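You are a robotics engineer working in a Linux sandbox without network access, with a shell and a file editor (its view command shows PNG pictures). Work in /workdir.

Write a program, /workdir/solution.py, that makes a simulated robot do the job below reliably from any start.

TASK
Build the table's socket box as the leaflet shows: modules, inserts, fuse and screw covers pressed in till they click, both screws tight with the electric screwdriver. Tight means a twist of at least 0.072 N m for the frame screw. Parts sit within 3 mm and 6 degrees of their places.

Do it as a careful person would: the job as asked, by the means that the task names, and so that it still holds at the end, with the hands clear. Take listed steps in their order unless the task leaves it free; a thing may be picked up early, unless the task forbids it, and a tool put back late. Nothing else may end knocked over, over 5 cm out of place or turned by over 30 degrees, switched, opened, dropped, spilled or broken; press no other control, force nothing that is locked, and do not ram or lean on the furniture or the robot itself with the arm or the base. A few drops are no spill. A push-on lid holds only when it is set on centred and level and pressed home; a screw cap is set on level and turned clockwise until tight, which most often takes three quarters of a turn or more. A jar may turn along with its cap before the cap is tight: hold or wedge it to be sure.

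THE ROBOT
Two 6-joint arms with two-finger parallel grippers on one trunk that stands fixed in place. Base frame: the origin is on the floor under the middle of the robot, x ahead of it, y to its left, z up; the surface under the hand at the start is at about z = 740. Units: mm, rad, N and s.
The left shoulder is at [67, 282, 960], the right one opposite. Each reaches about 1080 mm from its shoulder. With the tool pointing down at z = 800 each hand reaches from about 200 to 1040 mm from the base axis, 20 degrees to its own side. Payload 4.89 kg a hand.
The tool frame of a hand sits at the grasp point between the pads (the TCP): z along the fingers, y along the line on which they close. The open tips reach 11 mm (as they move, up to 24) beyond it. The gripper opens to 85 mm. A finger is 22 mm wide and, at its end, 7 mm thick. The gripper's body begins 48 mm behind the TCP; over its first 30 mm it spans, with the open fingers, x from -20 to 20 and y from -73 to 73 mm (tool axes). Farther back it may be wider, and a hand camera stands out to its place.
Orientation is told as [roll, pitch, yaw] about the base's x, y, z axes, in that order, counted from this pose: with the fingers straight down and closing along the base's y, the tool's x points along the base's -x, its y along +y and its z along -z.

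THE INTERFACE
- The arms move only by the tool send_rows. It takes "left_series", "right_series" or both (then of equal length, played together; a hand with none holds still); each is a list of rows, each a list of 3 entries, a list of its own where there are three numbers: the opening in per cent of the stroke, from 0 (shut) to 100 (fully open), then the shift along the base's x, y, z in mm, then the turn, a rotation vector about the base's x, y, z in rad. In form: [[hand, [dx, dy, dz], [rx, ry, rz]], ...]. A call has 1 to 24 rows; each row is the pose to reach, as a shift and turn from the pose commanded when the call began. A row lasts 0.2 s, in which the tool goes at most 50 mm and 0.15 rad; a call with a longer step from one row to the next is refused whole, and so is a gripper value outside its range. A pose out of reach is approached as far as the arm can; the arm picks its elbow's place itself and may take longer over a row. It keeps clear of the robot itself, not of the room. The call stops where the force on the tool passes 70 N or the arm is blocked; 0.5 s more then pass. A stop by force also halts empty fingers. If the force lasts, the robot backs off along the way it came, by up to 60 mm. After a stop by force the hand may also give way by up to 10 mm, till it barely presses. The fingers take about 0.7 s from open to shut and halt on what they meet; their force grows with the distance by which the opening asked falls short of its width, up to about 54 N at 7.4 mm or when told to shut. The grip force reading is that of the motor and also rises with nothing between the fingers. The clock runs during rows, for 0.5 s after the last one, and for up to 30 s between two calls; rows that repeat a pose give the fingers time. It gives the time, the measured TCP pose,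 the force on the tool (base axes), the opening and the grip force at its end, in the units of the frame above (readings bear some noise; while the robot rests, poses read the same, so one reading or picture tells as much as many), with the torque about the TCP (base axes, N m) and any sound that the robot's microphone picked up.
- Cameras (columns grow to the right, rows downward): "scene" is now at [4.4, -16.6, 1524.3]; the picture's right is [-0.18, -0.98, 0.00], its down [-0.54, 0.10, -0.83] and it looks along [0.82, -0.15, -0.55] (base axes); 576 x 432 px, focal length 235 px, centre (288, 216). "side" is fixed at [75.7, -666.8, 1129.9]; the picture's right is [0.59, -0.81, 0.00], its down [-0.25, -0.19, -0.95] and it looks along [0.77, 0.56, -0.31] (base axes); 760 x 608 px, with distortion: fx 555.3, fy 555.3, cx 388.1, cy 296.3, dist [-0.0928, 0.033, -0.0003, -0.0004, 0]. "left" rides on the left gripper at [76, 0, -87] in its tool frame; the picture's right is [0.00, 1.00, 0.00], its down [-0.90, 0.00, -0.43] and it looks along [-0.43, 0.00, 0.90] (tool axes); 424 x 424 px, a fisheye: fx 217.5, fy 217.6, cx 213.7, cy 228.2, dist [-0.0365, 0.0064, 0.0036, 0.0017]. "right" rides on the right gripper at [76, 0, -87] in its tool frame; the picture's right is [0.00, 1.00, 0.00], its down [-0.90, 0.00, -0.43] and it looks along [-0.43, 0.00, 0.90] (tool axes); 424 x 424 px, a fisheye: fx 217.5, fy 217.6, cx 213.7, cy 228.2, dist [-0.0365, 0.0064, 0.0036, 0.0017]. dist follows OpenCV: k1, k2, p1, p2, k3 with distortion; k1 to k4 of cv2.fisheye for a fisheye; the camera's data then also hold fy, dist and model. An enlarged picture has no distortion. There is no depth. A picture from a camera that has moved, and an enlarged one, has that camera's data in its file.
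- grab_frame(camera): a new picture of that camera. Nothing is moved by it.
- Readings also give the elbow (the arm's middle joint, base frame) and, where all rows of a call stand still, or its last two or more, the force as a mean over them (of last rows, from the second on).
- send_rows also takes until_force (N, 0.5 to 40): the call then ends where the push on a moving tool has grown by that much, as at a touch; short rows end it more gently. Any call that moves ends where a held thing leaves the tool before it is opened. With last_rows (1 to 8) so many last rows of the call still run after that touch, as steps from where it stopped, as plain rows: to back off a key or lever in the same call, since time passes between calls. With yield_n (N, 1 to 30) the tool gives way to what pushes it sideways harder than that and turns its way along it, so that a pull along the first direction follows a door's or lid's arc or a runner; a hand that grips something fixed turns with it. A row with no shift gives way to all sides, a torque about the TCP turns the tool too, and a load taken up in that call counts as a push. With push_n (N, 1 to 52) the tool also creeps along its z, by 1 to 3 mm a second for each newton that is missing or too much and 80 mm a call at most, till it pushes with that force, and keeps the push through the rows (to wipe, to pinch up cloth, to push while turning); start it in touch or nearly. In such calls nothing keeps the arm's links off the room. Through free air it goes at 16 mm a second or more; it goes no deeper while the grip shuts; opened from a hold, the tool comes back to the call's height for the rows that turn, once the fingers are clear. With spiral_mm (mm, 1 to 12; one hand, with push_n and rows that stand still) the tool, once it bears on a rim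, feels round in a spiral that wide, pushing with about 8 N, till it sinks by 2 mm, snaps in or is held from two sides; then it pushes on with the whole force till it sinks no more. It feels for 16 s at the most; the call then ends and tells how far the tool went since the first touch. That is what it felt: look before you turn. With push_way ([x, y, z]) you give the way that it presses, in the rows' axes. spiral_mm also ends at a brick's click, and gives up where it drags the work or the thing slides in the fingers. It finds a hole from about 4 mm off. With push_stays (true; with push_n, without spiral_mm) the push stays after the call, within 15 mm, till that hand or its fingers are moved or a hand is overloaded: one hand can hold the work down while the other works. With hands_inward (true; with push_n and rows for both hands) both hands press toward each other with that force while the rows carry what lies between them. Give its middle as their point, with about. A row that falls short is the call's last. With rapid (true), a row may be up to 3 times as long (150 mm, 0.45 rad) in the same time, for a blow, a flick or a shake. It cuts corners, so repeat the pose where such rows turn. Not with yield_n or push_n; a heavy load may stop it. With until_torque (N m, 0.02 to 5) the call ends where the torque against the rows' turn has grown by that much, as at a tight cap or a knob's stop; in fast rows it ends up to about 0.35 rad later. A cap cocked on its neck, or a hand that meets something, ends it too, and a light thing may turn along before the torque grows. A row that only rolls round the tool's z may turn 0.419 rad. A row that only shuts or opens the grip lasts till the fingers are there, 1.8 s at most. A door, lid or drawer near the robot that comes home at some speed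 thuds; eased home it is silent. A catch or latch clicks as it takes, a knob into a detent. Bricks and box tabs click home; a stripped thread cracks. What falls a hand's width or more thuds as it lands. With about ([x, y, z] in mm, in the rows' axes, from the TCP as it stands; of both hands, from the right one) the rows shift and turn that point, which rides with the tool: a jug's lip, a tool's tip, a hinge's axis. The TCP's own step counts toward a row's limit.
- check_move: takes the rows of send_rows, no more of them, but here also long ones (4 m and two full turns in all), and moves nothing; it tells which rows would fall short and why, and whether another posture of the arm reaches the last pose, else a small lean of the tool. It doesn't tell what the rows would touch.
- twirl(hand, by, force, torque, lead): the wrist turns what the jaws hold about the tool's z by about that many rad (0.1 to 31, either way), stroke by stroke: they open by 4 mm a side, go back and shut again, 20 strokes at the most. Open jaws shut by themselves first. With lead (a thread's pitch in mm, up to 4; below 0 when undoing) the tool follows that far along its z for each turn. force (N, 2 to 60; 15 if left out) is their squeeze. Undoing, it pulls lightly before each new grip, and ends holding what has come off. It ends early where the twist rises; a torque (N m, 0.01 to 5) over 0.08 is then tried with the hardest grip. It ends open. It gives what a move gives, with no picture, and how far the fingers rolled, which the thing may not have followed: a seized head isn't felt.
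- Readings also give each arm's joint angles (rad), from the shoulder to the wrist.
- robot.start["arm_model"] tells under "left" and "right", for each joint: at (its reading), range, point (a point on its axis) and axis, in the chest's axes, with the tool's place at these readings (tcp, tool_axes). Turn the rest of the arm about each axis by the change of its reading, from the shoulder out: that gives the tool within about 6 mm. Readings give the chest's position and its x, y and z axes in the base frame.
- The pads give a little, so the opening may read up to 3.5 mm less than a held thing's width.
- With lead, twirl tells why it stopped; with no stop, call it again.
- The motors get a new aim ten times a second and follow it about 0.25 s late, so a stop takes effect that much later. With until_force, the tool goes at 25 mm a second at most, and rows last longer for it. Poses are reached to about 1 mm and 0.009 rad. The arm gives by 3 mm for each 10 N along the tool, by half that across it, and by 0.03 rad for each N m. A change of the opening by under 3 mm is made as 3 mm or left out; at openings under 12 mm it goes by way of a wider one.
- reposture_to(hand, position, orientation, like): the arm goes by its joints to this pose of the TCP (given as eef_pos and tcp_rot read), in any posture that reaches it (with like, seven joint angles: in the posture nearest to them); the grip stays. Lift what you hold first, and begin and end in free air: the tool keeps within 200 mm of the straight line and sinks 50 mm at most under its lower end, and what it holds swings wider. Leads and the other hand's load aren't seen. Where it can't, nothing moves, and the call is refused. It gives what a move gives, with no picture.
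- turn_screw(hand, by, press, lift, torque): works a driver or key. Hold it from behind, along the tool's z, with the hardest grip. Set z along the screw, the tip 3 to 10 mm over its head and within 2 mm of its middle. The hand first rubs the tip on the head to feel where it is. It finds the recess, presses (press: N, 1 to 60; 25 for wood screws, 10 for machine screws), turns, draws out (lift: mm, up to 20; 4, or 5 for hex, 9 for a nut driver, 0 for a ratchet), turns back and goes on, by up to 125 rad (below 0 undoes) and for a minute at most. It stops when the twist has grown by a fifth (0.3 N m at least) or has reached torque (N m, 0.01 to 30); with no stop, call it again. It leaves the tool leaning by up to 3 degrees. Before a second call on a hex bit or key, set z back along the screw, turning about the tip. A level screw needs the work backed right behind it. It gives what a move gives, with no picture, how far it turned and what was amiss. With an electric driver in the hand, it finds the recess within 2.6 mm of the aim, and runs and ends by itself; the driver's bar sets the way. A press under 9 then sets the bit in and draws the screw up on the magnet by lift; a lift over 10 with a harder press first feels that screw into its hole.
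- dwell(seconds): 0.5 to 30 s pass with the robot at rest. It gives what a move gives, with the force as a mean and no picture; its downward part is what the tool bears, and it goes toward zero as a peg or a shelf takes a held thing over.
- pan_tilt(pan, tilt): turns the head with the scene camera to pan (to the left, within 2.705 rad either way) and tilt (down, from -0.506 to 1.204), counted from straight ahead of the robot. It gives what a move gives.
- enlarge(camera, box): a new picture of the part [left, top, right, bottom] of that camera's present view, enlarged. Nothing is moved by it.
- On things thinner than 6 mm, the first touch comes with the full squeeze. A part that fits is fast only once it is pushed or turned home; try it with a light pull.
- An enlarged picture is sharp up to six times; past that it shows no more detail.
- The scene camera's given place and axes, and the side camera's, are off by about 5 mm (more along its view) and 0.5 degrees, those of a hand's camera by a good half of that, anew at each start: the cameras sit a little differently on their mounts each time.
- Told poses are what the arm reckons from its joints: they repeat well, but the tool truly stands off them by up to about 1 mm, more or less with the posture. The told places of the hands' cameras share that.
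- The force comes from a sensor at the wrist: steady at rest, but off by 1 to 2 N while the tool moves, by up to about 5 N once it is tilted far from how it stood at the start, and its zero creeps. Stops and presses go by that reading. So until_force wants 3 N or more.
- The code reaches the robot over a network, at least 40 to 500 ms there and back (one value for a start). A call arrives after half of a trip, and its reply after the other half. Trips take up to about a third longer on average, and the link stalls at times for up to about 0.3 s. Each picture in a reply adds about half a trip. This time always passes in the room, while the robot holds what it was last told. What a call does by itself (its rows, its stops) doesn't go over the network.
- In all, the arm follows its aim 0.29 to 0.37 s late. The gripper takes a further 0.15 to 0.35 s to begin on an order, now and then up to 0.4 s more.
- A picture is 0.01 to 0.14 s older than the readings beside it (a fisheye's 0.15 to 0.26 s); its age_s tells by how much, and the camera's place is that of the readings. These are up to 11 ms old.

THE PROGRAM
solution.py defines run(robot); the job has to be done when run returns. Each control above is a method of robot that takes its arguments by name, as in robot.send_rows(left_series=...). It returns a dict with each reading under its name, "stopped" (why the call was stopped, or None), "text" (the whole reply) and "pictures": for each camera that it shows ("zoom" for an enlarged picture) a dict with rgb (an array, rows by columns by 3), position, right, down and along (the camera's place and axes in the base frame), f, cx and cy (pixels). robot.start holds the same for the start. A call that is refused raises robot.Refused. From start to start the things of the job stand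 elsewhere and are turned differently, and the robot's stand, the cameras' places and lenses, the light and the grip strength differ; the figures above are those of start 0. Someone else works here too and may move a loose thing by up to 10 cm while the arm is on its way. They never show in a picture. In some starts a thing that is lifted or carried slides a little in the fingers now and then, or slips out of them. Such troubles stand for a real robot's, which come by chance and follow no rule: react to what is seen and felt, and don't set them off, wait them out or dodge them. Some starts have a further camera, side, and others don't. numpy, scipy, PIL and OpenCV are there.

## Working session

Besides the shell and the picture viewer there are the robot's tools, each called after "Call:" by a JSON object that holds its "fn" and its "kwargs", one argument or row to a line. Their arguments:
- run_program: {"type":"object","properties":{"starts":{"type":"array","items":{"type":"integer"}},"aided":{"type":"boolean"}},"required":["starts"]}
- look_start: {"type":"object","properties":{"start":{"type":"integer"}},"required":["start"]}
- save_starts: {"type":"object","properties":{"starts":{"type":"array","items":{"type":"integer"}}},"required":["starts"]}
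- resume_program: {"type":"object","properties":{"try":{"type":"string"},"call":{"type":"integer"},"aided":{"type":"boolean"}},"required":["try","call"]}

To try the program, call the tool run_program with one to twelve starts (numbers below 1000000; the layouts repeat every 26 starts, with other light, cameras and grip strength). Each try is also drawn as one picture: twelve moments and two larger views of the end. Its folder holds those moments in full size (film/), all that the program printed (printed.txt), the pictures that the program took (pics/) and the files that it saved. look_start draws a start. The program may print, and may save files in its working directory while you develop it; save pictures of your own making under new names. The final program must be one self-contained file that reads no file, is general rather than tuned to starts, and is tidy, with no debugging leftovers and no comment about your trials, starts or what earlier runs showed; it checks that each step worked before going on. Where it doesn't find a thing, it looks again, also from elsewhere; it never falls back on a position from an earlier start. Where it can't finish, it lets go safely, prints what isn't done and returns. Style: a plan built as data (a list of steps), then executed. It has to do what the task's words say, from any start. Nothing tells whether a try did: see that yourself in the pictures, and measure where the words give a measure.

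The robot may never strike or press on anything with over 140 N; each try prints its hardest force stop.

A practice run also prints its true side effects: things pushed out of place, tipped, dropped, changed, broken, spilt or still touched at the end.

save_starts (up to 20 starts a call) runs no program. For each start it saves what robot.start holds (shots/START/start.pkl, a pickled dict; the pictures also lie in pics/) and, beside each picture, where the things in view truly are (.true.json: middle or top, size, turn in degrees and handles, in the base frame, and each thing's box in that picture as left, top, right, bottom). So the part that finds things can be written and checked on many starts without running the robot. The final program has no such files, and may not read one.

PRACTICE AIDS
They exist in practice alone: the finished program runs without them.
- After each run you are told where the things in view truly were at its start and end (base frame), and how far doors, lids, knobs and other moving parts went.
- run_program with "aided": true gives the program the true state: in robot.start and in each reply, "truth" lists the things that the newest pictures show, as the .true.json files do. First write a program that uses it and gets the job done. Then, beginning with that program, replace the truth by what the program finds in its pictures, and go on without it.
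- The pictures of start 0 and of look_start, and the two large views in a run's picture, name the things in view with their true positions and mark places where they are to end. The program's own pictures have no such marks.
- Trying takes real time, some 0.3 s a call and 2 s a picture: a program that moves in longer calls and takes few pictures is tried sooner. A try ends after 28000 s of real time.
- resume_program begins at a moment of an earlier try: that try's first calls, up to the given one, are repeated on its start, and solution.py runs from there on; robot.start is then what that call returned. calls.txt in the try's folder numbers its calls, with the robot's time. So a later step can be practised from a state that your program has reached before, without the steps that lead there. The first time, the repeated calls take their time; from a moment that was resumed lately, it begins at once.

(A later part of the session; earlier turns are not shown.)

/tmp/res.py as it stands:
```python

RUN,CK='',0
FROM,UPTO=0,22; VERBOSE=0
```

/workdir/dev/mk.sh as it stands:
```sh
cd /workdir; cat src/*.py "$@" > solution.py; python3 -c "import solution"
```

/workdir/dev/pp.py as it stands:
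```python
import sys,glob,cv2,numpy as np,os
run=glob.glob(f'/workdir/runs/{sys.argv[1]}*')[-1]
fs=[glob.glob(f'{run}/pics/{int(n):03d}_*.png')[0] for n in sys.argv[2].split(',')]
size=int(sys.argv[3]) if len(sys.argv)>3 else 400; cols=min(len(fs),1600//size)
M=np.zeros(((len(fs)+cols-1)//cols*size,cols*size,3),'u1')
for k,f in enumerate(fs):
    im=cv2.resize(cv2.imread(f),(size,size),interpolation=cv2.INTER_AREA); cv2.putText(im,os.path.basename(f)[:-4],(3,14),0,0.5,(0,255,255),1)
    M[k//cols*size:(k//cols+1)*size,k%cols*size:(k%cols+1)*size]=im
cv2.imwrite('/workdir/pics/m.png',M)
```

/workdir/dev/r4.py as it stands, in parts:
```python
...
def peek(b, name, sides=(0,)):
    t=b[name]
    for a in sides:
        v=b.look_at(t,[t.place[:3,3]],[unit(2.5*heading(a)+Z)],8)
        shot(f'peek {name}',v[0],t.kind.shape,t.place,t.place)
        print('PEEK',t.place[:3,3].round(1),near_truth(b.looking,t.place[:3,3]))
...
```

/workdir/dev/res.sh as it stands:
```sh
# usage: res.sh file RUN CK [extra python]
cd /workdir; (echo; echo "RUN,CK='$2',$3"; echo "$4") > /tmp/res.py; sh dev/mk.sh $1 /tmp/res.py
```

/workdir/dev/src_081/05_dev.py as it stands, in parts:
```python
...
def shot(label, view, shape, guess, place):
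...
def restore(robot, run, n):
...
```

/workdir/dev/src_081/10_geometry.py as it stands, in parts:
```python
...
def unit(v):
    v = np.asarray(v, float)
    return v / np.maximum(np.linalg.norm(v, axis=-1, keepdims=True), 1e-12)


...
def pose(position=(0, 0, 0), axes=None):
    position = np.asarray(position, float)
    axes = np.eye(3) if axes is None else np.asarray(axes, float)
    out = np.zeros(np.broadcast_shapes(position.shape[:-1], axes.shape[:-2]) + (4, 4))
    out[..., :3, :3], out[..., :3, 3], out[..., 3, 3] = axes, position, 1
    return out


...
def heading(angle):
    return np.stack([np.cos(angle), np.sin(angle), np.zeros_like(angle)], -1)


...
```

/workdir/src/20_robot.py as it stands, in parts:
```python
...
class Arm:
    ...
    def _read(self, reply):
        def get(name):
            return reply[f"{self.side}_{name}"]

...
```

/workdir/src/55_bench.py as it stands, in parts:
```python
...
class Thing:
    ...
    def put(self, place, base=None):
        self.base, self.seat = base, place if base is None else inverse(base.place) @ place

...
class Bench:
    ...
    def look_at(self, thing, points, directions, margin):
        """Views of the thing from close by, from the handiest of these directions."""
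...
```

```bash
cd /workdir; cat src/05*; awk '/ck [0-9]+ 21 /{f=1} f' runs/086_start131/trace.txt | grep -B1 -A0 -E '^    [0-9]+ N|push hard|push [0-9]|press (left|right)' | grep -v '^--' | cut -c1-200 | head -90
```

```text
VERBOSE = 1
DEBUG = []
def note(text, level=1):
    if level <= VERBOSE: print(text)
def describe(m):
    def lean(t): return round(math.degrees(math.acos(min(1,-t[2,2])))*(1 if t[2,0]>=0 else -1))
    return f"{m.side[0]} w{m.grasp.widths:.0f} {lean(m.source@m.grasp.tools)}>{lean(m.target@m.grasp.tools)} c{m.cost:.1f}"+("" if m.arrives else f" via {m.target[:2,3].round(0)} z{m.target[2,2]:.0f}")
SHOTS = []
def shot(label, view, shape, guess, place):
    import pickle
    p = view.picture
    im = cv2.resize((255 * (p.rgb / 255.) ** 0.75).astype('u1'), None, fx=1.5, fy=1.5, interpolation=cv2.INTER_CUBIC)
    pts, ac, w = view.outline(shape, place)
    for q, ww in zip(p.project(pts), w):
        cv2.circle(im, tuple(np.round(((q + .5) * 1.5 - .5) * 8).astype(int)), 7, (255, 255, 0) if ww > 0.5 else (0, 255, 255), -1, cv2.LINE_AA, 3)
    im = np.ascontiguousarray(im[::-1, ::-1]); n = len(SHOTS); SHOTS.append(label)
    cv2.putText(im, f'{n} {label}', (4, 22), 0, 0.75, (0, 255, 255), 2)
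    cv2.imwrite(f'd{n:03d}.jpg', im[:, :, ::-1], [cv2.IMWRITE_JPEG_QUALITY, 85])
    pickle.dump(dict(label=label, picture=dict(rgb=p.rgb, place=p.place, f=p.f, centre=p.centre, tool=p.tool, opening=p.opening, table=p.table),
                     blockers=(view.blockers.poses, view.blockers.halves), edges=shape.edges.astype('f4'), spots=shape.spots.astype('f4'), colours=shape.colours,
                     boxes=(shape.boxes.poses, shape.boxes.halves), guess=guess, place=place), open(f'd{n:03d}.pkl', 'wb'))
    return n
def note(text, level=1):
    open('trace.txt', 'a').write(text + '\n')
    if level <= VERBOSE: print(text)
def trace(arm, goal, rows, options):
    note(f"      {arm.side[0]} n{len(rows)} d{np.round(rows[-1][1], 1)} at {arm.tool[:3, 3].round(1)} err {(arm.tool - goal)[:3, 3].round(2)} {(1000 * turn_vector(arm.tool[:3, :3] @ goal[:3, :3].T)).round(0)} F{arm.force.round(0)} w{arm.opening} {options or ''} {arm.stopped or ''} {[l for l in arm.text.splitlines() if l.startswith('heard')] or ''}", 9)
class Counting:
    def __init__(s, robot, n=0): s._r, s.n, s.start, s.Refused, s.last = robot, n, robot.start, robot.Refused, robot.start
    def __getattr__(s, name):
        f = getattr(s._r, name)
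        def g(**k):
            r = f(**k); s.n += 1; s.last = r
            for t in r.get('truth') or []: TRUTH[t['name'] + str(t.get('id', ''))] = t
            return r
        return g
TRUTH = {}
def checkpoint(b, label):
    import pickle
    n = b.arms['left'].robot.n
    st = dict(things={k: (None if t.base is None else getattr(t.base, 'name', None) or t.base.side, t.seat) for k, t in b.things.items()},
              arms={s: {k: (v.name if k == 'held' and v else v) for k, v in a.__dict__.items() if k != 'robot'} for s, a in b.arms.items()},
              on_table=b.top.on_table, n=n, head=dict(b.head.whole.__dict__), flags={k: {f: v for f, v in t.__dict__.items() if f not in ('kind', 'base', 'seat')} for k, t in b.things.items()})
    pickle.dump(st, open(f'ck{n}.pkl', 'wb')); note(f'ck {n} {label}', 2)
def restore(robot, run, n):
    import pickle, glob
    st = pickle.load(open(glob.glob(f"/workdir/runs/{run}/ck{n}.pkl")[-1], 'rb'))
    robot = Counting(robot, n)
    b = Bench.__new__(Bench); b.things = {k: Thing(k) for k in THINGS}; b.arms = {}
    for s, d in st['arms'].items():
        a = b.arms[s] = Arm.__new__(Arm); a.__dict__.update(d); a.robot = robot; a.heard = ''; a.torque = getattr(a, 'torque', np.zeros(3)); a.held = a.held and b.things[a.held]
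    for k, (base, seat) in st['things'].items():
        b[k].base, b[k].seat = base and (b.things.get(base) or b.arms[base]), seat
    for k, f in st.get('flags', {}).items(): b[k].__dict__.update(f)
    import re
    lay = int(re.search(r'start(\d+)', run).group(1))
    b.head = Head.__new__(Head); b.head.robot = robot
    if 'head' in st: b.head.whole = st['head']
    else:
        lens = pickle.load(open(f'/workdir/shots/{lay}/start.pkl', 'rb'))['pictures']['scene']
        b.head.whole = Picture(np.asarray(lens["rgb"]), camera_place(lens), lens["f"], np.array([lens["cx"], lens["cy"]]))
    if isinstance(b.head.whole, dict): b.head.whole = Picture(**b.head.whole)
    b.top = TopView.__new__(TopView); b.top.on_table = st['on_table']
    return b
def true_of(arm, thing, place):
    ts = arm.robot.last.get('truth') or []
    ts = [t for t in ts if 'centre' in t]
    if not ts: return ''
    t = min(ts, key=lambda t: np.linalg.norm(np.array(t['centre']) - place[:3, 3]))
    d = np.array(t['centre']) - place[:3, 3]
    return f"true-est {d.round(1)} tilt {t.get('tilt')}/{np.degrees(np.arccos(np.clip(place[2, 2], -1, 1))):.0f}" if np.linalg.norm(d) < 25 else ''
      l n5 d[0. 0. 0.] at [789.  267.1 822.7] err [0. 0. 0.] [-0. -3. -1.] F[ 0. -1.  6.] w16.0 {'push_n': 8, 'push_way': [0, 0, -1]}  
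  push 0: sunk 1.0 moved [0. 0. 0.]  
      l n5 d[0. 0. 0.] at [790.2 265.7 819.8] err [ 1.2 -1.4 -2.9] [  2.   1. -19.] F[-7. -1. 11.] w16.0 {'push_n': 8, 'push_way': [0, 0, -1], 'spiral_mm': 3}  
  push 3: sunk 3.9 moved [ 1.2 -1.4 -2.9]  
      l n5 d[0. 0. 0.] at [790.2 265.7 819.7] err [ 0.   0.  -0.1] [-5.  0. 14.] F[-8. -2. 19.] w16.0 {'push_n': 20, 'push_way': [0, 0, -1]}  
  push hard 20: sunk 4.0 [-8.1 -1.7 19.4] 
      l n5 d[0. 0. 0.] at [790.2 265.6 819.3] err [ 0.  -0.1 -0.4] [ 2. -7.  4.] F[-10.  -2.  29.] w16.0 {'push_n': 30, 'push_way': [0, 0, -1]}  ['heard: snap']
  push hard 30: sunk 4.4 [-10.4  -2.   28.9] heard: snap
      l n5 d[0. 0. 0.] at [795.3 261.5 825.9] err [ 0.3 -0.3 -0.9] [ 4.  2. -2.] F[-2.  1. 19.] w0.0 {'push_n': 20, 'push_way': [0, 0, -1]}  ['heard: snap']
    20 N -0.7 heard: snap
      l n5 d[0. 0. 0.] at [795.3 261.4 825.7] err [ 0.  -0.1 -0.2] [ 1. -1.  0.] F[-4.  2. 29.] w0.0 {'push_n': 30, 'push_way': [0, 0, -1]}  
    30 N -0.9 heard: snap
      l n5 d[0. 0. 0.] at [795.3 261.5 825.6] err [ 0.   0.1 -0.1] [-1. -1.  0.] F[-6. -0. 39.] w0.0 {'push_n': 40, 'push_way': [0, 0, -1]}  
    40 N -1.0 heard: snap
      l n5 d[0. 0. 0.] at [795.3 261.5 825.5] err [ 0.   0.  -0.1] [ 1. -1.  0.] F[-10.   0.  52.] w0.0 {'push_n': 52, 'push_way': [0, 0, -1]}  
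    52 N -1.1 heard: snap
      l n5 d[0. 0. 0.] at [795.4 261.5 825.8] err [0.1 0.  0.3] [-2.  4. -0.] F[-2.  1. 19.] w0.0 {'push_n': 20, 'push_way': [0, 0, -1]}  
    20 N -0.8 heard: snap
      l n5 d[0. 0. 0.] at [795.1 261.7 826.6] err [-0.3  0.2  0.8] [-3.  3.  2.] F[1. 0. 4.] w0.0 {'push_n': 3, 'push_way': [0, 0, -1]}  ['heard: pop']
    3 N 0.0 heard: snapheard: pop
  press left lean 0: first 0.2, at 3 N 0.0 [1. 0. 4.] heard: snapheard: pop
      l n5 d[0. 0. 0.] at [794.7 262.3 826. ] err [ 0.4 -0.5 -0.8] [ 3. -6. -2.] F[-1.  0. 19.] w0.0 {'push_n': 20, 'push_way': [0, 0, -1]}  ['heard: snap']
    20 N 0.6 heard: snap
      l n5 d[0. 0. 0.] at [794.8 262.1 825.7] err [ 0.1 -0.2 -0.3] [ 2.  2. -0.] F[-5.  2. 31.] w0.0 {'push_n': 30, 'push_way': [0, 0, -1]}  
    30 N 0.3 heard: snap
      l n5 d[0. 0. 0.] at [794.8 262.2 825.7] err [0.  0.1 0. ] [-1. -0. -2.] F[-7. -0. 41.] w0.0 {'push_n': 40, 'push_way': [0, 0, -1]}  
    40 N 0.3 heard: snap
      l n5 d[0. 0. 0.] at [794.9 262.2 825.6] err [ 0.1  0.  -0.1] [3. 0. 0.] F[-10.   2.  51.] w0.0 {'push_n': 52, 'push_way': [0, 0, -1]}  
    52 N 0.2 heard: snap
      l n5 d[0. 0. 0.] at [794.9 262.2 825.9] err [0.  0.  0.3] [-3.  1.  2.] F[-2.  1. 20.] w0.0 {'push_n': 20, 'push_way': [0, 0, -1]}  
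    20 N 0.5 heard: snap
      l n5 d[0. 0. 0.] at [794.7 262.7 826.6] err [-0.2  0.5  0.7] [-2.  5.  1.] F[-0.  1.  4.] w0.0 {'push_n': 3, 'push_way': [0, 0, -1]}  ['heard: pop']
    3 N 1.2 heard: snapheard: pop
  press left lean 0: first 1.4, at 3 N 1.2 [-0.  1.  4.] heard: snapheard: pop
      l n5 d[0. 0. 0.] at [794.8 262.1 826. ] err [ 0.3 -0.5 -0.7] [-1. -5.  0.] F[-1.  1. 19.] w0.0 {'push_n': 20, 'push_way': [0, 0, -1]}  
    20 N 1.3 
      l n5 d[0. 0. 0.] at [794.9 262.  825.7] err [ 0.1 -0.1 -0.3] [ 1.  0. -2.] F[-4. -2. 31.] w0.0 {'push_n': 30, 'push_way': [0, 0, -1]}  ['heard: snap']
    30 N 1.0 heard: snap
      l n5 d[0. 0. 0.] at [794.9 261.9 825.7] err [ 0.  -0.1  0. ] [ 1. -1.  0.] F[-6. -1. 39.] w0.0 {'push_n': 40, 'push_way': [0, 0, -1]}  
    40 N 1.0 heard: snap
      l n5 d[0. 0. 0.] at [794.9 261.9 825.6] err [ 0.   0.  -0.1] [ 1. -1.  0.] F[-10.  -0.  51.] w0.0 {'push_n': 52, 'push_way': [0, 0, -1]}  
    52 N 0.9 heard: snap
      l n5 d[0. 0. 0.] at [795.  262.  825.9] err [0.1 0.1 0.3] [-2.  2.  2.] F[-1. -2. 19.] w0.0 {'push_n': 20, 'push_way': [0, 0, -1]}  
    20 N 1.2 heard: snap
      l n5 d[0. 0. 0.] at [794.1 262.6 826.8] err [-0.9  0.6  0.9] [-1.  5. -0.] F[-0. -0.  2.] w0.0 {'push_n': 3, 'push_way': [0, 0, -1]}  ['heard: pop']
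    3 N 2.1 heard: snapheard: pop
  press left lean 0: first 2.0, at 3 N 2.1 [-0. -0.  2.] heard: snapheard: pop
      l n5 d[0. 0. 0.] at [793.2 266.9 821.4] err [ 0.1 -0.1  0. ] [-2. -1. -0.] F[-2.  1.  9.] w16.0 {'push_n': 8, 'push_way': [0, 0, -1]}  
  push 0: sunk 0.2 moved [ 0.1 -0.1  0. ]  
      l n5 d[0. 0. 0.] at [789.6 266.1 819.2] err [-3.6 -0.8 -2.2] [  3. -21.  -8.] F[-2.  0.  2.] w16.0 {'push_n': 8, 'push_way': [0, 0, -1], 'spiral_mm': 3} stopped in row 5 (left hand): it sank and
  push 3: sunk 2.4 moved [-3.6 -0.8 -2.2] it sank and bears again, or is 
      l n5 d[0. 0. 0.] at [789.7 266.2 818.9] err [ 0.1  0.1 -0.3] [-2. -1. -1.] F[-8.  1. 20.] w16.0 {'push_n': 20, 'push_way': [0, 0, -1]}  
  push hard 20: sunk 2.7 [-8.5  0.6 19.9] 
      l n5 d[0. 0. 0.] at [789.8 266.2 818.7] err [ 0.1  0.  -0.2] [-1. -2.  0.] F[-11.   1.  29.] w16.0 {'push_n': 30, 'push_way': [0, 0, -1]}  
  push hard 30: sunk 2.9 [-11.4   1.1  29.4] 
      l n5 d[0. 0. 0.] at [789.8 265.7 815.3] err [ 0.  -0.5 -3.4] [-0. -2. -1.] F[-14.   1.  36.] w16.0 {'push_n': 40, 'push_way': [0, 0, -1]}  ['heard: snap']
  push hard 40: sunk 6.3 [-13.5   0.9  35.5] heard: snap
      l n5 d[0. 0. 0.] at [792.  261.7 825. ] err [ 0.2  0.  -0.3] [0. 5. 1.] F[-5.  1. 20.] w0.0 {'push_n': 20, 'push_way': [0, 0, -1]}  
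    20 N -1.2 
      l n5 d[0. 0. 0.] at [792.  261.7 824.9] err [ 0.   0.  -0.1] [ 1. -2. -0.] F[-8.  1. 29.] w0.0 {'push_n': 30, 'push_way': [0, 0, -1]}  
    30 N -1.3 
      l n5 d[0. 0. 0.] at [792.  261.7 824.8] err [ 0.   0.  -0.1] [ 1. -2. -0.] F[-11.   2.  40.] w0.0 {'push_n': 40, 'push_way': [0, 0, -1]}  
    40 N -1.4 
      l n5 d[0. 0. 0.] at [791.9 261.5 824.9] err [-0.1 -0.2  0.1] [ 0. -1. -0.] F[-14.   2.  54.] w0.0 {'push_n': 52, 'push_way': [0, 0, -1]}  
    52 N -1.3 
      l n5 d[0. 0. 0.] at [792.  261.5 825.2] err [0.1 0.  0.3] [-1.  5.  0.] F[-5.  1. 20.] w0.0 {'push_n': 20, 'push_way': [0, 0, -1]}  
    20 N -1.0 
      l n5 d[0. 0. 0.] at [792.1 261.8 825.4] err [0.1 0.3 0.2] [-1.  2.  0.] F[-0.  0.  4.] w0.0 {'push_n': 3, 'push_way': [0, 0, -1]}  
    3 N -0.8 
  press left lean 0: first -0.9, at 3 N -0.8 [-0.  0.  4.] 
```

```bash
cd /workdir; awk '/ck [0-9]+ 21 /{f=1} f' runs/086_start131/trace.txt | cut -c1-190 | sed -n 38,75p; sed -n 868,900p runs/086_start131/calls.txt | cut -c1-200
```

```text
  push hard 20: sunk 4.0 [-8.1 -1.7 19.4] 
      l n5 d[0. 0. 0.] at [790.2 265.6 819.3] err [ 0.  -0.1 -0.4] [ 2. -7.  4.] F[-10.  -2.  29.] w16.0 {'push_n': 30, 'push_way': [0, 0, -1]}  ['heard: snap']
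  push hard 30: sunk 4.4 [-10.4  -2.   28.9] heard: snap
      l n5 d[0. 0. 0.] at [790.5 265.4 819.4] err [ 0.3 -0.2  0.1] [6. 8. 2.] F[-5. -1.  4.] w16.0 {'push_n': 3, 'push_way': [0, 0, -1]}  
      l n1 d[0. 0. 0.] at [790.4 265.4 819.3] err [-0.1  0.  -0.1] [ 1. -2. -0.] F[ 0. -1.  2.] w23.7   ['heard: pop']
      l n3 d[ 0.   0.  18.7] at [792.7 265.6 839. ] err [2.25 0.2  0.92] [ 2. -2.  1.] F[ 0. -2.  2.] w23.7   
      l n1 d[0. 0. 0.] at [792.7 265.6 839. ] err [1.5  0.13 0.61] [ 1. -1.  1.] F[ 0. -2.  2.] w0.0   
      l n5 d[ 2.5 -3.4  7.7] at [794.  262.  846.4] err [-0.09 -0.11  0.12] [-3.  1.  0.] F[0. 1. 1.] w0.0   
      l n2 d[  0.1  -0.1 -12. ] at [794.3 261.9 834.2] err [ 0.08 -0.04 -0.08] [-6. -6.  2.] F[0. 0. 2.] w0.0 {'until_force': 9}  
      l n11 d[  0.    0.  -13.7] at [795.  261.8 826.8] err [ 0.77 -0.13  6.23] [-5. -5.  1.] F[0. 0. 3.] w0.0 {'until_force': 4.0} stopped in row 9 (left hand): the force on the tool change
      l n5 d[0. 0. 0.] at [795.3 261.5 825.9] err [ 0.3 -0.3 -0.9] [ 4.  2. -2.] F[-2.  1. 19.] w0.0 {'push_n': 20, 'push_way': [0, 0, -1]}  ['heard: snap']
    20 N -0.7 heard: snap
      l n5 d[0. 0. 0.] at [795.3 261.4 825.7] err [ 0.  -0.1 -0.2] [ 1. -1.  0.] F[-4.  2. 29.] w0.0 {'push_n': 30, 'push_way': [0, 0, -1]}  
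    30 N -0.9 heard: snap
      l n5 d[0. 0. 0.] at [795.3 261.5 825.6] err [ 0.   0.1 -0.1] [-1. -1.  0.] F[-6. -0. 39.] w0.0 {'push_n': 40, 'push_way': [0, 0, -1]}  
    40 N -1.0 heard: snap
      l n5 d[0. 0. 0.] at [795.3 261.5 825.5] err [ 0.   0.  -0.1] [ 1. -1.  0.] F[-10.   0.  52.] w0.0 {'push_n': 52, 'push_way': [0, 0, -1]}  
    52 N -1.1 heard: snap
      l n5 d[0. 0. 0.] at [795.4 261.5 825.8] err [0.1 0.  0.3] [-2.  4. -0.] F[-2.  1. 19.] w0.0 {'push_n': 20, 'push_way': [0, 0, -1]}  
    20 N -0.8 heard: snap
      l n5 d[0. 0. 0.] at [795.1 261.7 826.6] err [-0.3  0.2  0.8] [-3.  3.  2.] F[1. 0. 4.] w0.0 {'push_n': 3, 'push_way': [0, 0, -1]}  ['heard: pop']
    3 N 0.0 heard: snapheard: pop
  press left lean 0: first 0.2, at 3 N 0.0 [1. 0. 4.] heard: snapheard: pop
      l n2 d[-0.9  0.2  7.7] at [793.8 262.6 833.5] err [-0.42  0.66 -0.78] [ 5. -0.  2.] F[0. 0. 2.] w0.0   
      r n2 d[0. 0. 0.] at [ 460.2 -450.3 1049.8] err [ 0.15 -0.28 -0.22] [2. 0. 4.] F[ 1. -2.  0.] w85.2   
      l n4 d[ 0.  0. 30.] at [793.8 262.4 863.5] err [-0.21  0.13 -0.39] [ 2. -0.  1.] F[0. 0. 1.] w0.0   
      l n12 d[-333.9  187.7  186.2] at [ 459.8  449.7 1049.5] err [-0.2 -0.3 -0.5] [-2. -2. -2.] F[0. 1. 1.] w0.0   
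      r n9 d[309.9 -69.9 -15. ] at [ 770.3 -519.8 1034.4] err [ 0.3  0.2 -0.6] [ 2. -2.  4.] F[ 0. -1.  0.] w85.2   
      r n6 d[-0.00e+00  2.08e+02  1.00e-01] at [ 769.8 -312.1 1034.6] err [-0.2 -0.1 -0.4] [ 2. -2.  4.] F[ 1. -1.  0.] w85.2   
      r n6 d[0.00e+00 2.08e+02 1.00e-01] at [ 769.8 -104.2 1034.8] err [-0.2 -0.2 -0.2] [ 2. -2.  4.] F[ 1. -2.  0.] w85.2   
      r n5 d[130.   0.   0.] at [ 900.4 -104.4 1034.8] err [ 0.4 -0.4 -0.2] [-2.  4.  4.] F[ 0. -1.  0.] w85.2   
      r n6 d[-1.000e-01 -2.079e+02  0.000e+00] at [ 899.6 -312.  1034.9] err [-0.4  0.  -0.1] [-2.  2.  4.] F[ 0. -1.  0.] w85.2   
      r n6 d[ 1.00e-01 -2.08e+02  0.00e+00] at [ 899.6 -520.2 1034.8] err [-0.4 -0.2 -0.2] [-0.  4.  2.] F[ 0. -1.  0.] w85.2   
      l n1 d[0. 0. 0.] at [ 459.4  449.8 1049.7] err [-0.55 -0.12 -0.17] [-1.  1. -1.] F[0. 0. 1.] w85.2   
      r n12 d[-439.9   70.    15. ] at [ 459.8 -450.  1050. ] err [-0.2  0.   0. ] [ 2. -4. -2.] F[ 1. -1.  0.] w85.2   
      l n9 d[310.2  70.1 -14.8] at [ 770.3  519.5 1035.3] err [ 0.3 -0.5  0.3] [-0. -2. -3.] F[-0.  0.  1.] w85.2   
      l n6 d[  -0.  -207.9   -0. ] at [ 769.7  312.  1035. ] err [-0.3  0.   0. ] [ 2. -2. -4.] F[-0.  0.  2.] w85.2   
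      l n6 d[   0. -208.    0.] at [ 770.4  103.9 1035.3] err [ 0.4 -0.1  0.3] [-0. -2. -4.] F[-0.  1.  1.] w85.2   
868 1750.8 s send_rows
869 1752.5 s send_rows
870 1769.7 s send_rows
871 1771.4 s send_rows
872 1773.1 s send_rows
873 1774.9 s send_rows
874 1776.6 s send_rows
875 1778.0 s send_rows
876 1779.5 s send_rows
877 1781.3 s send_rows
878 1782.7 s send_rows
879 1785.3 s send_rows
880 1787.0 s send_rows
881 1788.7 s send_rows
882 1790.5 s send_rows
883 1792.2 s send_rows
884 1794.0 s send_rows
885 1795.7 s send_rows
886 1796.8 s send_rows
887 1798.0 s send_rows
888 1799.5 s send_rows
889 1802.7 s send_rows
890 1805.2 s send_rows
891 1805.4 s enlarge
892 1807.4 s send_rows
893 1807.5 s enlarge
894 1809.7 s send_rows
895 1809.8 s enlarge
896 1811.7 s send_rows
897 1811.8 s enlarge
898 1813.9 s send_rows
899 1814.0 s enlarge
900 1816.0 s send_rows
```

```bash
cd /workdir; awk '/ck [0-9]+ 15 /{f=1} f' runs/086_start132/trace.txt | grep -v '^      ' | cut -c1-170 | head -90
```

```text
ck 622 15 put in the screw 1
  #106 inspect screw 1 0.50 lead 2.4 [ 0.1  0.5 -0. ] 
  #107 round screw 1 0.63 lead 3.3 [-0.   0.  -0.9] 
screw 1: r w9 51>-30 c2.0
  #111 confirm screw 1 0.58 [-0.7 -0.4 -0. ]
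  take: touched -0.0 floor 0.9 force [ 0. -0.  3.]
  take: width 8.7 force [ 0. -0.  2.] seat [-0.6 -0.2 -0.7]
  #112 held 0.56 [-0.9 -0.1 -0.4] -0.0 
  #113 confirm housing 0.78 [ 0.9 -1.1 -0.9]
  base 0.61 [-0.3  0.4  0.1]
  line up [-0.03 -1.61 -0.93] 0.006
  #114 held 0.62 [ 0. -0.  0.] -1.1 
  #115 confirm housing 0.68 [-0.2 -0.3 -0.9]
  base 0.61 [-0.1  0.   0.1]
  line up [-0.1  -0.57  0.17] 0.017
  in: touched False sunk 5.0 of 5.0 force [-1. -1.  2.] 
ck 660 16 put in the screw 2
  #116 inspect screw 2 0.55 lead 1.6 [ 1.8  0.  -0. ] 
  #117 round screw 2 0.58 lead 2.5 [ 1.9  0.5 -0.5] 
screw 2: r w9 -6>-6 c4.0 via [734.   8.] z0
  #121 confirm screw 2 0.67 [-1.6  0.4 -0.1]
  take: touched -0.6 floor 1.6 force [-2.  0.  1.]
  take: width 8.7 force [-2. -0. -0.] seat [ 0.3  0.1 -0.3]
  #122 held 0.71 [-1.2 -0.1 -0.6] -0.0 
  set down True -1.2
  #123 inspect screw 2 0.47 lead 0.5 [-2.3 -2.4 -0.1] 
  #124 round screw 2 0.56 lead 2.2 [-0.8 -0.6  0.5] 
screw 2: l w9 51>-30 c2.0
  #128 confirm screw 2 0.59 [-0.   1.2 -0.1]
  take: touched 0.1 floor 0.7 force [0. 0. 2.]
  take: width 8.7 force [1. 0. 1.] seat [-0.  -0.2  0.1]
  #129 held 0.71 [0.8 0.1 0.4] -1.8 
  #130 confirm housing 0.79 [ 1.3  1.6 -0.5]
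  base 0.67 [-0.1 -0.3  0.1]
  line up [-0.38  0.77  1.16] 0.040
  #131 held 0.71 [0. 0. 0.] -0.0 
  #132 confirm housing 0.81 [ 0.1 -0.3 -0.5]
  base 0.68 [-0.1 -0.   0. ]
  line up [ 0.13 -0.15 -0.07] 0.005
  in: touched False sunk 6.2 of 6.4 force [-1.  0.  0.] 
ck 728 17 tighten the screw 1
driver: r w42 -15>-15 c0.5
  #133 confirm driver 0.89 [ 0.2 -0.5 -0.7]
  take: touched None floor 189.0 force [-2. -0.  0.]
  take: width 42.0 force [-2. -1.  1.] seat [-0.4 -0.9  0.6]
  bit height 1.6
  #134 head housing 0.80 [ 5.8 11.2  0. ]
  #135 head driver 0.85 [2.2 0.3 0. ] [ 6. -1. -4.]
  tighten nudge [0. 0.] at [ 0.7 -0.6] depth 7.9 height -0.9  [-1.  -0.4 -2.4]
    draw 0.0 pull -1.2 twist -0.05
    draw 2.2 pull 0.1 twist -0.04
    draw 4.1 pull 0.6 twist -0.05
  tighten nudge [-5.   0.5] at [-4.7  2.3] depth 7.7 height -0.7  [-1.9  0.7 -2.4]
    draw 0.0 pull -1.5 twist 0.00
    draw 2.5 pull -0.4 twist 0.00
    draw 4.5 pull 0.0 twist -0.01
  tighten nudge [6.  0.5] at [ 6.  -0.6] depth 7.7 height -0.7  [-2.  -1.  -2.6]
    draw 0.0 pull -0.5 twist 0.04
    draw 1.8 pull 0.3 twist 0.01
    draw 4.1 pull 0.8 twist -0.01
  tighten nudge [-4.5 -3.5] at [-5.  -3.6] depth 7.7 height -0.7  [-1.1 -0.3 -2.8]
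    draw 0.0 pull -0.6 twist 0.00
    draw 1.9 pull 0.1 twist -0.02
    draw 3.9 pull 0.4 twist 0.00
  tighten nudge [2.5 4.5] at [2.5 6.1] depth 7.8 height -0.8  [-1.5 -0.1 -2.3]
    draw 0.0 pull -1.1 twist -0.01
    draw 1.9 pull 0.5 twist 0.01
    draw 3.9 pull 0.1 twist -0.02
  tighten nudge [ 2.  -5.5] at [ 1.9 -6.1] depth 7.7 height -0.7  [-1.6 -0.6 -2.5]
    draw 0.0 pull -1.1 twist 0.01
    draw 1.9 pull -0.1 twist 0.02
    draw 3.9 pull 0.4 twist 0.00
  tighten nudge [-9.   0.5] at [-9.3  0.1] depth 8.0 height -1.0  [-2.2 -0.2 -2.1]
    draw 0.0 pull -1.2 twist -0.02
    draw 2.2 pull 0.8 twist -0.01
    draw 4.0 pull 0.9 twist -0.03
  tighten nudge [0. 0.] at [0.6 1. ] depth 7.8 height -0.8  [-2.7 -0.3 -2.3]
    draw 0.0 pull -1.0 twist 0.00
    draw 2.2 pull 0.6 twist -0.01
    draw 3.9 pull 0.2 twist 0.02
  tighten nudge [8.5 4. ] at [7.5 3.2] depth 7.8 height -0.8  [-1.9 -0.5 -2.6]
    draw 0.0 pull -1.5 twist 0.00
    draw 2.6 pull -0.3 twist 0.00
    draw 4.6 pull -0.4 twist -0.01
  tighten nudge [ 8.  -5.5] at [ 8.7 -4.5] depth 7.8 height -0.8  [-2.5 -1.2 -2.5]
    draw 0.0 pull -1.0 twist 0.05
    draw 2.0 pull 0.1 twist 0.03
    draw 3.8 pull 0.3 twist 0.02
  tighten nudge [-3.   7.5] at [-4.1  6.4] depth 7.7 height -0.7  [-1.6 -0.2 -2.6]
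    draw 0.0 pull -1.2 twist -0.04
```

```bash
cd /workdir; cat > dev/r5.py <<'E'
def sync(b, robot):
    for a in b.arms.values():
        a._read(robot.start); a.aim=a.tool; a.asked_opening=a.opening if a.opening>1 else 0; a.held=None; a.heard=''
def near_truth(arm, p, n=3):
    ts=[t for t in arm.robot.last.get('truth') or [] if 'centre' in t]
    ts.sort(key=lambda t: np.linalg.norm(np.array(t['centre'])-p))
    return ts[:n]
def peek(b, arm, p, name, sides=(0,), up=1.0):
    t=b[name]; t.put(pose(p), b['frame'])
    for a in sides:
        v=b.look_at(t,[np.array(p,float)],[unit(2.5*heading(a)+up*Z)],8)
        shot(f'peek {name}',v[0],t.kind.shape,t.place,t.place)
        print('PEEK',near_truth(b.looking,np.array(p,float),2))
def say(arm, what):
    print(f' {what}: {arm.tool[:3,3].round(1)} F{arm.force.round(0)} {arm.heard} {arm.stopped or ""}'); arm.heard=''
def run(robot):
    b=restore(robot,RUN,CK); sync(b,robot)
    exec(FIX)
E
sh dev/res.sh dev/r5.py 086_start131 846 "FIX='''
a=b.arms['left']; over=a.tool.copy()
peek(b,a,(794,262,797),'cover 2',(math.pi,math.pi/2*1.3,-math.pi/2*1.3))
b.spread(a,0); b.travel(a,over); a.feel(14); say(a,'touch')
for f in (20,30,40,20,3): a.push(f); say(a,f)
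a.reach(over); say(a,'up')
'''"; grep -n "def look_at" -A28 src/55*
```

```text
229:    def look_at(self, thing, points, directions, margin):
230-        """Views of the thing from close by, from the handiest of these directions."""
231-        arm, tool, point = self.viewpoint(thing, points, directions)
232-        self.travel(arm, tool)
233-        shape = thing.kind.shape
234-        ends = apply(thing.place, [-150 * X, 150 * X])
235-        points = [point_of(thing.place, shape.middle)] if shape.size < 100 else [point, *ends]
236-        self.looking = arm  # dev
237-        return [View(arm.photo(point, min(shape.size / 2 + margin, 90)), self.boxes(thing)) for point in points]
238-
239-    def inspect(self, thing):
240-        """Looks closely at a loose thing, in doubt from all sides: just where it lies, and which way round.
241-
242-        False if it is there, but lies in none of its usual ways, as when it leans on something.
243-        """
244-        if thing.seat is None:
245-            raise Trouble(f"the {thing.name} is not in sight")
246-        kind, shape = thing.kind, self.whole(thing)
247-        thing.put(kind.rested(thing.place, thing.ground))
248-        middle, before = point_of(thing.place, shape.middle), thing.place if thing.last is None else thing.last
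249-        tells = [(point_of(thing.place, point), unit(thing.place[:3, :3] @ normal + Z))
250-                 for point, normal, _ in kind.shape.tells[:2] if thing.place[2, :3] @ normal > -0.5]
251-        views = self.look_at(thing, *zip(*(tells or [(middle, Z)])), 10)
252-        place, score, lead = recognise(kind, shape, [thing.place], views, 6, before)
253-        note(f"  #{shot(f'inspect {thing.name} {score:.2f}', views[0], shape, thing.place, place)} inspect {thing.name} {score:.2f} lead {lead:.1f} {(place - thing.place)[:3, 3].round(1)} {true_of(self.looking, thing, place)}", 2)
254-        if thing.upset or lead < 1.2 or score < kind.seen + 0.2 * (len(kind.rests) > 1):
255-            way = thing.place[:3, np.abs(thing.place[2, :3]).argmin()]
256-            for side in (way, np.cross(way, Z), -way, np.cross(Z, way)):
257-                with suppress(Trouble):
```

Call:
{"fn": "resume_program", "kwargs": {
  "try": "runs/086_start131",
  "call": 886,
  "aided": true
}}

```text
start 131: the program ran to its end; ended at 1827 s after 16 calls; force stops 0; side effects: none; picture: runs/087_start131/film.png
truly, at the start (base frame, mm): socket box housing middle [838.0, 114.0, 760.0], turned -73.0 degrees; power inlet middle [759.0, -202.0, 753.0], turned 50.0 degrees; cable grommet middle [769.0, -131.0, 753.0], turned 24.0 degrees; trim frame middle [709.0, 85.0, 745.0], turned -90.0 degrees; switch module middle [763.0, 510.0, 763.0], turned 108.0 degrees; mains module middle [659.0, 315.0, 762.0], turned 109.0 degrees; mains module middle [671.0, 445.0, 762.0], turned -25.0 degrees; charger module middle [996.0, 367.0, 762.0], turned -53.0 degrees; grey jack carrier middle [862.0, 379.0, 762.0], turned -30.0 degrees; beige jack carrier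 middle [767.0, 409.0, 762.0], turned 137.0 degrees; blue network insert middle [973.0, 6.0, 747.0], turned 124.0 degrees; yellow network insert middle [749.0, -269.0, 747.0], turned -126.0 degrees; purple video insert middle [723.0, -143.0, 747.0], turned -74.0 degrees; green audio insert middle [647.0, 62.0, 747.0], turned 107.0 degrees; fuse carrier middle [806.0, -379.0, 746.0], turned 56.0 degrees; frame screw middle [849.0, -93.0, 744.0], turned -140.0 degrees
truly, at the end (base frame, mm): socket box housing middle [839.0, 114.0, 760.0], turned -73.0 degrees; power inlet middle [788.0, 279.0, 767.0], turned 107.0 degrees; cable grommet middle [890.0, -52.0, 767.0], turned -73.0 degrees; trim frame middle [839.0, 113.0, 785.0], turned -73.0 degrees; switch module middle [803.0, 231.0, 772.0], turned -73.0 degrees; mains module middle [831.0, 137.0, 770.0], turned 107.0 degrees; mains module middle [817.0, 184.0, 770.0], turned -73.0 degrees; charger module middle [846.0, 90.0, 770.0], turned -73.0 degrees; grey jack carrier middle [860.0, 43.0, 770.0], turned -73.0 degrees; beige jack carrier middle [875.0, -3.0, 770.0], turned -73.0 degrees; blue network insert middle [857.0, 53.0, 782.0], turned 108.0 degrees; yellow network insert middle [863.0, 33.0, 782.0], turned 107.0 degrees; purple video insert middle [872.0, 7.0, 782.0], turned -72.0 degrees; green audio insert middle [878.0, -13.0, 782.0], turned -73.0 degrees; fuse carrier middle [806.0, 220.0, 785.0], turned -148.0 degrees; frame screw middle [793.0, 262.0, 785.0], turned 36.0 degrees
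PEEK [{'name': 'frame screw', 'centre': [793.0, 262.0, 785.0], 'size': [9.0, 9.0, 20.0], 'yaw': 36.0, 'tilt': 0, 'foot_top_z': [775.0, 795.0]}, {'name': 'power inlet', 'centre': [788.0, 279.0, 767.0], 'size': [17.0, 30.0, 26.0], 'yaw': 107.0, 'tilt': 0, 'foot_top_z': [754.0, 780.0]}]
PEEK [{'name': 'frame screw', 'centre': [793.0, 262.0, 785.0], 'size': [9.0, 9.0, 20.0], 'yaw': 36.0, 'tilt': 0, 'foot_top_z': [775.0, 795.0]}, {'name': 'power inlet', 'centre': [788.0, 279.0, 767.0], 'size': [17.0, 30.0, 26.0], 'yaw': 107.0, 'tilt': 0, 'foot_top_z': [754.0, 780.0]}]
PEEK [{'name': 'frame screw', 'centre': [793.0, 262.0, 785.0], 'size': [9.0, 9.0, 20.0], 'yaw': 36.0, 'tilt': 0, 'foot_top_z': [775.0, 795.0]}, {'name': 'power inlet', 'centre': [788.0, 279.0, 767.0], 'size': [17.0, 30.0, 26.0], 'yaw': 107.0, 'tilt': 0, 'foot_top_z': [754.0, 780.0]}]
 touch: [794.3 262.4 826.8] F[0. 0. 4.]  stopped in row 8 (left hand): the force on the tool changed by as much as was asked; the commanded pose now lies on the row's line, as far along as the tool got
 20: [794.5 262.3 826. ] F[-2.  0. 19.] heard: snap 
 30: [794.5 262.2 825.8] F[-5.  1. 32.]  
 40: [794.5 262.2 825.7] F[-8.  1. 42.]  
 20: [794.5 262.3 826. ] F[-2.  0. 20.]  
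 3: [793.4 262.  826.7] F[0. 0. 3.] heard: pop 
 up: [794.2 263.  832.9] F[0. 0. 1.]
```

```bash
cd /workdir; ls runs/087_start131 runs/087_start131/pics; cat runs/087_start131/trace.txt | cut -c1-160 | head -30; python3 dev/pp.py 087_start131 $(ls runs/087_start131/pics | grep png | sed 's/_.*//' | sort -u | tr '\n' ',' | sed 's/,$//') 440 
```

```text
runs/087_start131:
calls.txt
d000.jpg
d000.pkl
d001.jpg
d001.pkl
d002.jpg
d002.pkl
film
film.png
pics
printed.txt
solution.py
trace.txt

runs/087_start131/pics:
952_zoom.json
952_zoom.png
955_zoom.json
955_zoom.png
958_zoom.json
958_zoom.png
      l n12 d[-39.1  -0.8  16.9] at [754.7 261.2 851.3] err [ 0.11 -0.4   0.83] [ 5. -6. -4.] F[ 1. -1.  0.] w0.0   
      l n11 d[19.3 34.5 -0.3] at [774.5 296.3 850.8] err [0.55 0.37 0.33] [-0. -3. -2.] F[ 1. -1.  2.] w0.0   
      l n20 d[  0.6 -68.3  -0.1] at [774.3 227.1 850.8] err [-0.34 -0.57  0.33] [ 4. -1. -1.] F[-0.  1. -1.] w0.0   
      l n1 d[ 0.1  0.1 -0.1] at [774.4 227.  850.6] err [-0.24 -0.67  0.13] [ 2.  0. -2.] F[-0.  1. -1.] w0.0   
      l n16 d[17.9 32.6 -4.6] at [792.8 260.6 845.2] err [ 0.33  0.44 -0.72] [ 3.  6. -3.] F[0. 1. 1.] w0.0   
      l n3 d[  1.2   2.2 -12.2] at [793.9 262.4 833.4] err [ 0.2  0.  -0.2] [ 0. -3.  5.] F[-0.  0.  2.] w0.0 {'until_force': 9}  
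      l n11 d[  0.   0. -14.] at [794.3 262.4 826.8] err [0.57 0.   7.23] [ 0. -2.  4.] F[0. 0. 4.] w0.0 {'until_force': 4.0} stopped in row 8 (left hand): the 
      l n5 d[0. 0. 0.] at [794.5 262.3 826. ] err [ 0.2 -0.1 -0.8] [ 4. -1. -2.] F[-2.  0. 19.] w0.0 {'push_n': 20, 'push_way': [0, 0, -1]}  ['heard: snap']
      l n5 d[0. 0. 0.] at [794.5 262.2 825.8] err [ 0.  -0.1 -0.2] [ 1. -1. -0.] F[-5.  1. 32.] w0.0 {'push_n': 30, 'push_way': [0, 0, -1]}  
      l n5 d[0. 0. 0.] at [794.5 262.2 825.7] err [ 0.   0.  -0.1] [ 0.  0. -0.] F[-8.  1. 42.] w0.0 {'push_n': 40, 'push_way': [0, 0, -1]}  
      l n5 d[0. 0. 0.] at [794.5 262.3 826. ] err [0.  0.1 0.3] [-1.  1.  0.] F[-2.  0. 20.] w0.0 {'push_n': 20, 'push_way': [0, 0, -1]}  
      l n5 d[0. 0. 0.] at [793.4 262.  826.7] err [-1.1 -0.3  0.7] [-2.  5.  0.] F[0. 0. 3.] w0.0 {'push_n': 3, 'push_way': [0, 0, -1]}  ['heard: pop']
      l n2 d[0.3 0.4 6.9] at [794.2 263.  832.9] err [ 0.5  0.6 -0.7] [ 1.  1. -6.] F[0. 0. 1.] w0.0   
```

View /workdir/pics/m.png

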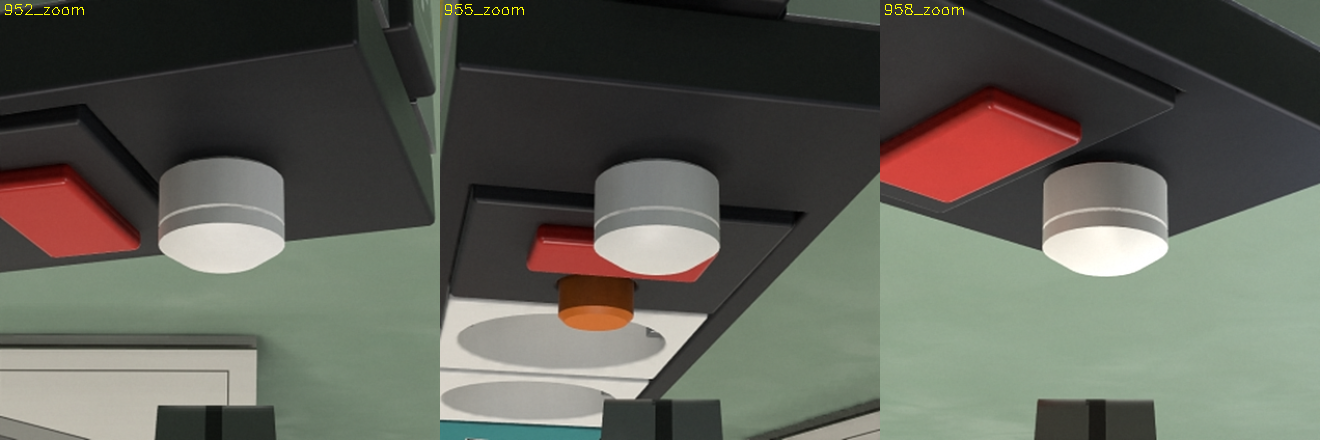

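```bash
cd /workdir; sh dev/res.sh dev/r5.py 086_start131 846 "FIX='''
a=b.arms['left']; over=a.tool.copy()
a.feel(14); say(a,'touch')
a.push(35); say(a,35)
for d in ((-1.5,0),(-1.5,0),(1.5,1.5),(0,1.5),(1.5,-1.5),(1.5,-1.5),(0,-1.5),(-1.5,-1.5),(-1.5,1.5)):
    g=shifted(a.aim,np.array([*d,0.])); a.send([g]*4,push_n=35,push_way=[0,0,-1]); say(a,d)
for f in (20,3): a.push(f); say(a,f)
a.reach(over); say(a,'up')
'''"
```

```text
(no output)
```

Call:
{"fn": "resume_program", "kwargs": {
  "try": "runs/086_start131",
  "call": 886,
  "aided": true
}}

```text
start 131: the program ran to its end; ended at 1819 s after 14 calls; force stops 0; side effects: none; picture: runs/088_start131/film.png
truly, at the start (base frame, mm): socket box housing middle [838.0, 114.0, 760.0], turned -73.0 degrees; power inlet middle [759.0, -202.0, 753.0], turned 50.0 degrees; cable grommet middle [769.0, -131.0, 753.0], turned 24.0 degrees; trim frame middle [709.0, 85.0, 745.0], turned -90.0 degrees; switch module middle [763.0, 510.0, 763.0], turned 108.0 degrees; mains module middle [659.0, 315.0, 762.0], turned 109.0 degrees; mains module middle [671.0, 445.0, 762.0], turned -25.0 degrees; charger module middle [996.0, 367.0, 762.0], turned -53.0 degrees; grey jack carrier middle [862.0, 379.0, 762.0], turned -30.0 degrees; beige jack carrier middle [767.0, 409.0, 762.0], turned 137.0 degrees; blue network insert middle [973.0, 6.0, 747.0], turned 124.0 degrees; yellow network insert middle [749.0, -269.0, 747.0], turned -126.0 degrees; purple video insert middle [723.0, -143.0, 747.0], turned -74.0 degrees; green audio insert middle [647.0, 62.0, 747.0], turned 107.0 degrees; fuse carrier middle [806.0, -379.0, 746.0], turned 56.0 degrees; frame screw middle [849.0, -93.0,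 744.0], turned -140.0 degrees
truly, at the end (base frame, mm): socket box housing middle [839.0, 114.0, 760.0], turned -73.0 degrees; power inlet middle [788.0, 279.0, 767.0], turned 107.0 degrees; trim frame middle [839.0, 113.0, 785.0], turned -73.0 degrees; switch module middle [803.0, 231.0, 772.0], turned -73.0 degrees; mains module middle [831.0, 137.0, 770.0], turned 107.0 degrees; mains module middle [817.0, 184.0, 770.0], turned -73.0 degrees; charger module middle [846.0, 90.0, 770.0], turned -73.0 degrees; grey jack carrier middle [860.0, 43.0, 770.0], turned -73.0 degrees; beige jack carrier middle [875.0, -3.0, 770.0], turned -73.0 degrees; purple video insert middle [872.0, 7.0, 782.0], turned -72.0 degrees; green audio insert middle [878.0, -13.0, 782.0], turned -73.0 degrees; fuse carrier middle [806.0, 220.0, 785.0], turned -148.0 degrees; screw cover middle [794.0, 261.0, 798.0], turned 141.0 degrees; screw cover middle [885.0, -35.0, 796.0], turned -68.0 degrees; leaflet middle [1135.0, 60.0, 873.0], turned -92.0 degrees
 touch: [793.9 262.4 826.7] F[-0.  0.  2.]  stopped in row 8 (left hand): the force on the tool changed by as much as was asked; the commanded pose now lies on the row's line, as far along as the tool got
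 35: [794.4 262.4 825.8] F[-6.  2. 35.] heard: snap 
 (-1.5, 0): [794.3 262.3 825.8] F[-3.  1. 35.]  
 (-1.5, 0): [794.2 262.3 825.8] F[-0.  2. 36.]  
 (1.5, 1.5): [794.3 262.5 825.8] F[-2. -4. 34.]  
 (0, 1.5): [794.3 262.6 825.8] F[-2. -6. 36.]  
 (1.5, -1.5): [794.5 262.5 825.8] F[-8. -1. 35.]  
 (1.5, -1.5): [794.7 262.4 825.8] F[-12.   1.  34.]  
 (0, -1.5): [794.8 262.2 825.8] F[-13.   6.  35.]  
 (-1.5, -1.5): [794.6 262.1 825.8] F[-8.  8. 33.]  
 (-1.5, 1.5): [794.5 262.2 825.8] F[-3.  4. 34.]  
 20: [794.5 262.3 826. ] F[ 1.  3. 19.]  
 3: [792.4 260.9 826.6] F[1. 0. 4.] heard: pop 
 up: [793.2 261.9 832.8] F[0. 0. 2.]
```

```bash
cd /workdir; sh dev/res.sh dev/r5.py 086_start131 846 "FIX='''
a=b.arms['left']; over=a.tool.copy()
a.feel(14); say(a,'touch')
a.push(35); say(a,35)
for d in ((-3,0),(-1.5,1.5),(-1.5,1.5),(-1.5,1.5),(-1.5,1.5),(3,-3),(3,-3)):
    g=shifted(a.aim,np.array([*d,0.])); a.send([g]*4,push_n=35,push_way=[0,0,-1]); say(a,d)
for f in (20,3): a.push(f); say(a,f)
a.reach(over); say(a,'up')
'''"
```

```text
(no output)
```

Call:
{"fn": "resume_program", "kwargs": {
  "try": "runs/086_start131",
  "call": 886,
  "aided": true
}}

```text
start 131: the program ran to its end; ended at 1816 s after 12 calls; force stops 0; side effects: none; picture: runs/089_start131/film.png
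truly, at the start (base frame, mm): socket box housing middle [838.0, 114.0, 760.0], turned -73.0 degrees; power inlet middle [759.0, -202.0, 753.0], turned 50.0 degrees; cable grommet middle [769.0, -131.0, 753.0], turned 24.0 degrees; trim frame middle [709.0, 85.0, 745.0], turned -90.0 degrees; switch module middle [763.0, 510.0, 763.0], turned 108.0 degrees; mains module middle [659.0, 315.0, 762.0], turned 109.0 degrees; mains module middle [671.0, 445.0, 762.0], turned -25.0 degrees; charger module middle [996.0, 367.0, 762.0], turned -53.0 degrees; grey jack carrier middle [862.0, 379.0, 762.0], turned -30.0 degrees; beige jack carrier middle [767.0, 409.0, 762.0], turned 137.0 degrees; blue network insert middle [973.0, 6.0, 747.0], turned 124.0 degrees; yellow network insert middle [749.0, -269.0, 747.0], turned -126.0 degrees; purple video insert middle [723.0, -143.0, 747.0], turned -74.0 degrees; green audio insert middle [647.0, 62.0, 747.0], turned 107.0 degrees; fuse carrier middle [806.0, -379.0, 746.0], turned 56.0 degrees; frame screw middle [849.0, -93.0, 744.0], turned -140.0 degrees
truly, at the end (base frame, mm): socket box housing middle [838.0, 114.0, 760.0], turned -73.0 degrees; power inlet middle [788.0, 279.0, 767.0], turned 107.0 degrees; trim frame middle [839.0, 113.0, 785.0], turned -73.0 degrees; switch module middle [802.0, 231.0, 772.0], turned -73.0 degrees; mains module middle [831.0, 137.0, 770.0], turned 107.0 degrees; mains module middle [817.0, 184.0, 770.0], turned -73.0 degrees; charger module middle [846.0, 90.0, 770.0], turned -73.0 degrees; grey jack carrier middle [860.0, 44.0, 770.0], turned -73.0 degrees; beige jack carrier middle [875.0, -3.0, 770.0], turned -73.0 degrees; purple video insert middle [872.0, 7.0, 782.0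], turned -72.0 degrees; green audio insert middle [878.0, -13.0, 782.0], turned -73.0 degrees; fuse carrier middle [806.0, 220.0, 785.0], turned -148.0 degrees; screw cover middle [793.0, 261.0, 798.0], turned 142.0 degrees; screw cover middle [885.0, -35.0, 796.0], turned -68.0 degrees; leaflet middle [1135.0, 60.0, 873.0], turned -92.0 degrees
 touch: [793.9 262.4 826.7] F[-0.  0.  2.]  stopped in row 8 (left hand): the force on the tool changed by as much as was asked; the commanded pose now lies on the row's line, as far along as the tool got
 35: [794.4 262.4 825.8] F[-6.  2. 35.] heard: snap 
 (-3, 0): [794.2 262.3 825.8] F[-0.  1. 35.]  
 (-1.5, 1.5): [794.  262.5 825.8] F[ 3. -3. 36.]  
 (-1.5, 1.5): [793.7 262.3 826. ] F[ 9. -6. 34.]  
 (-1.5, 1.5): [793.5 262.5 826. ] F[ 14. -11.  34.]  
 (-1.5, 1.5): [792.7 263.2 825.8] F[ 16. -13.  35.]  
 (3, -3): [793.  263.  825.6] F[ 6. -6. 35.]  
 (3, -3): [793.2 262.8 825.6] F[-1.  2. 35.]  
 20: [793.3 262.7 825.8] F[ 0.  1. 20.]  
 3: [790.9 262.5 826.5] F[1. 1. 3.] heard: pop 
 up: [793.8 262.  832.3] F[-0.  0.  1.]
```

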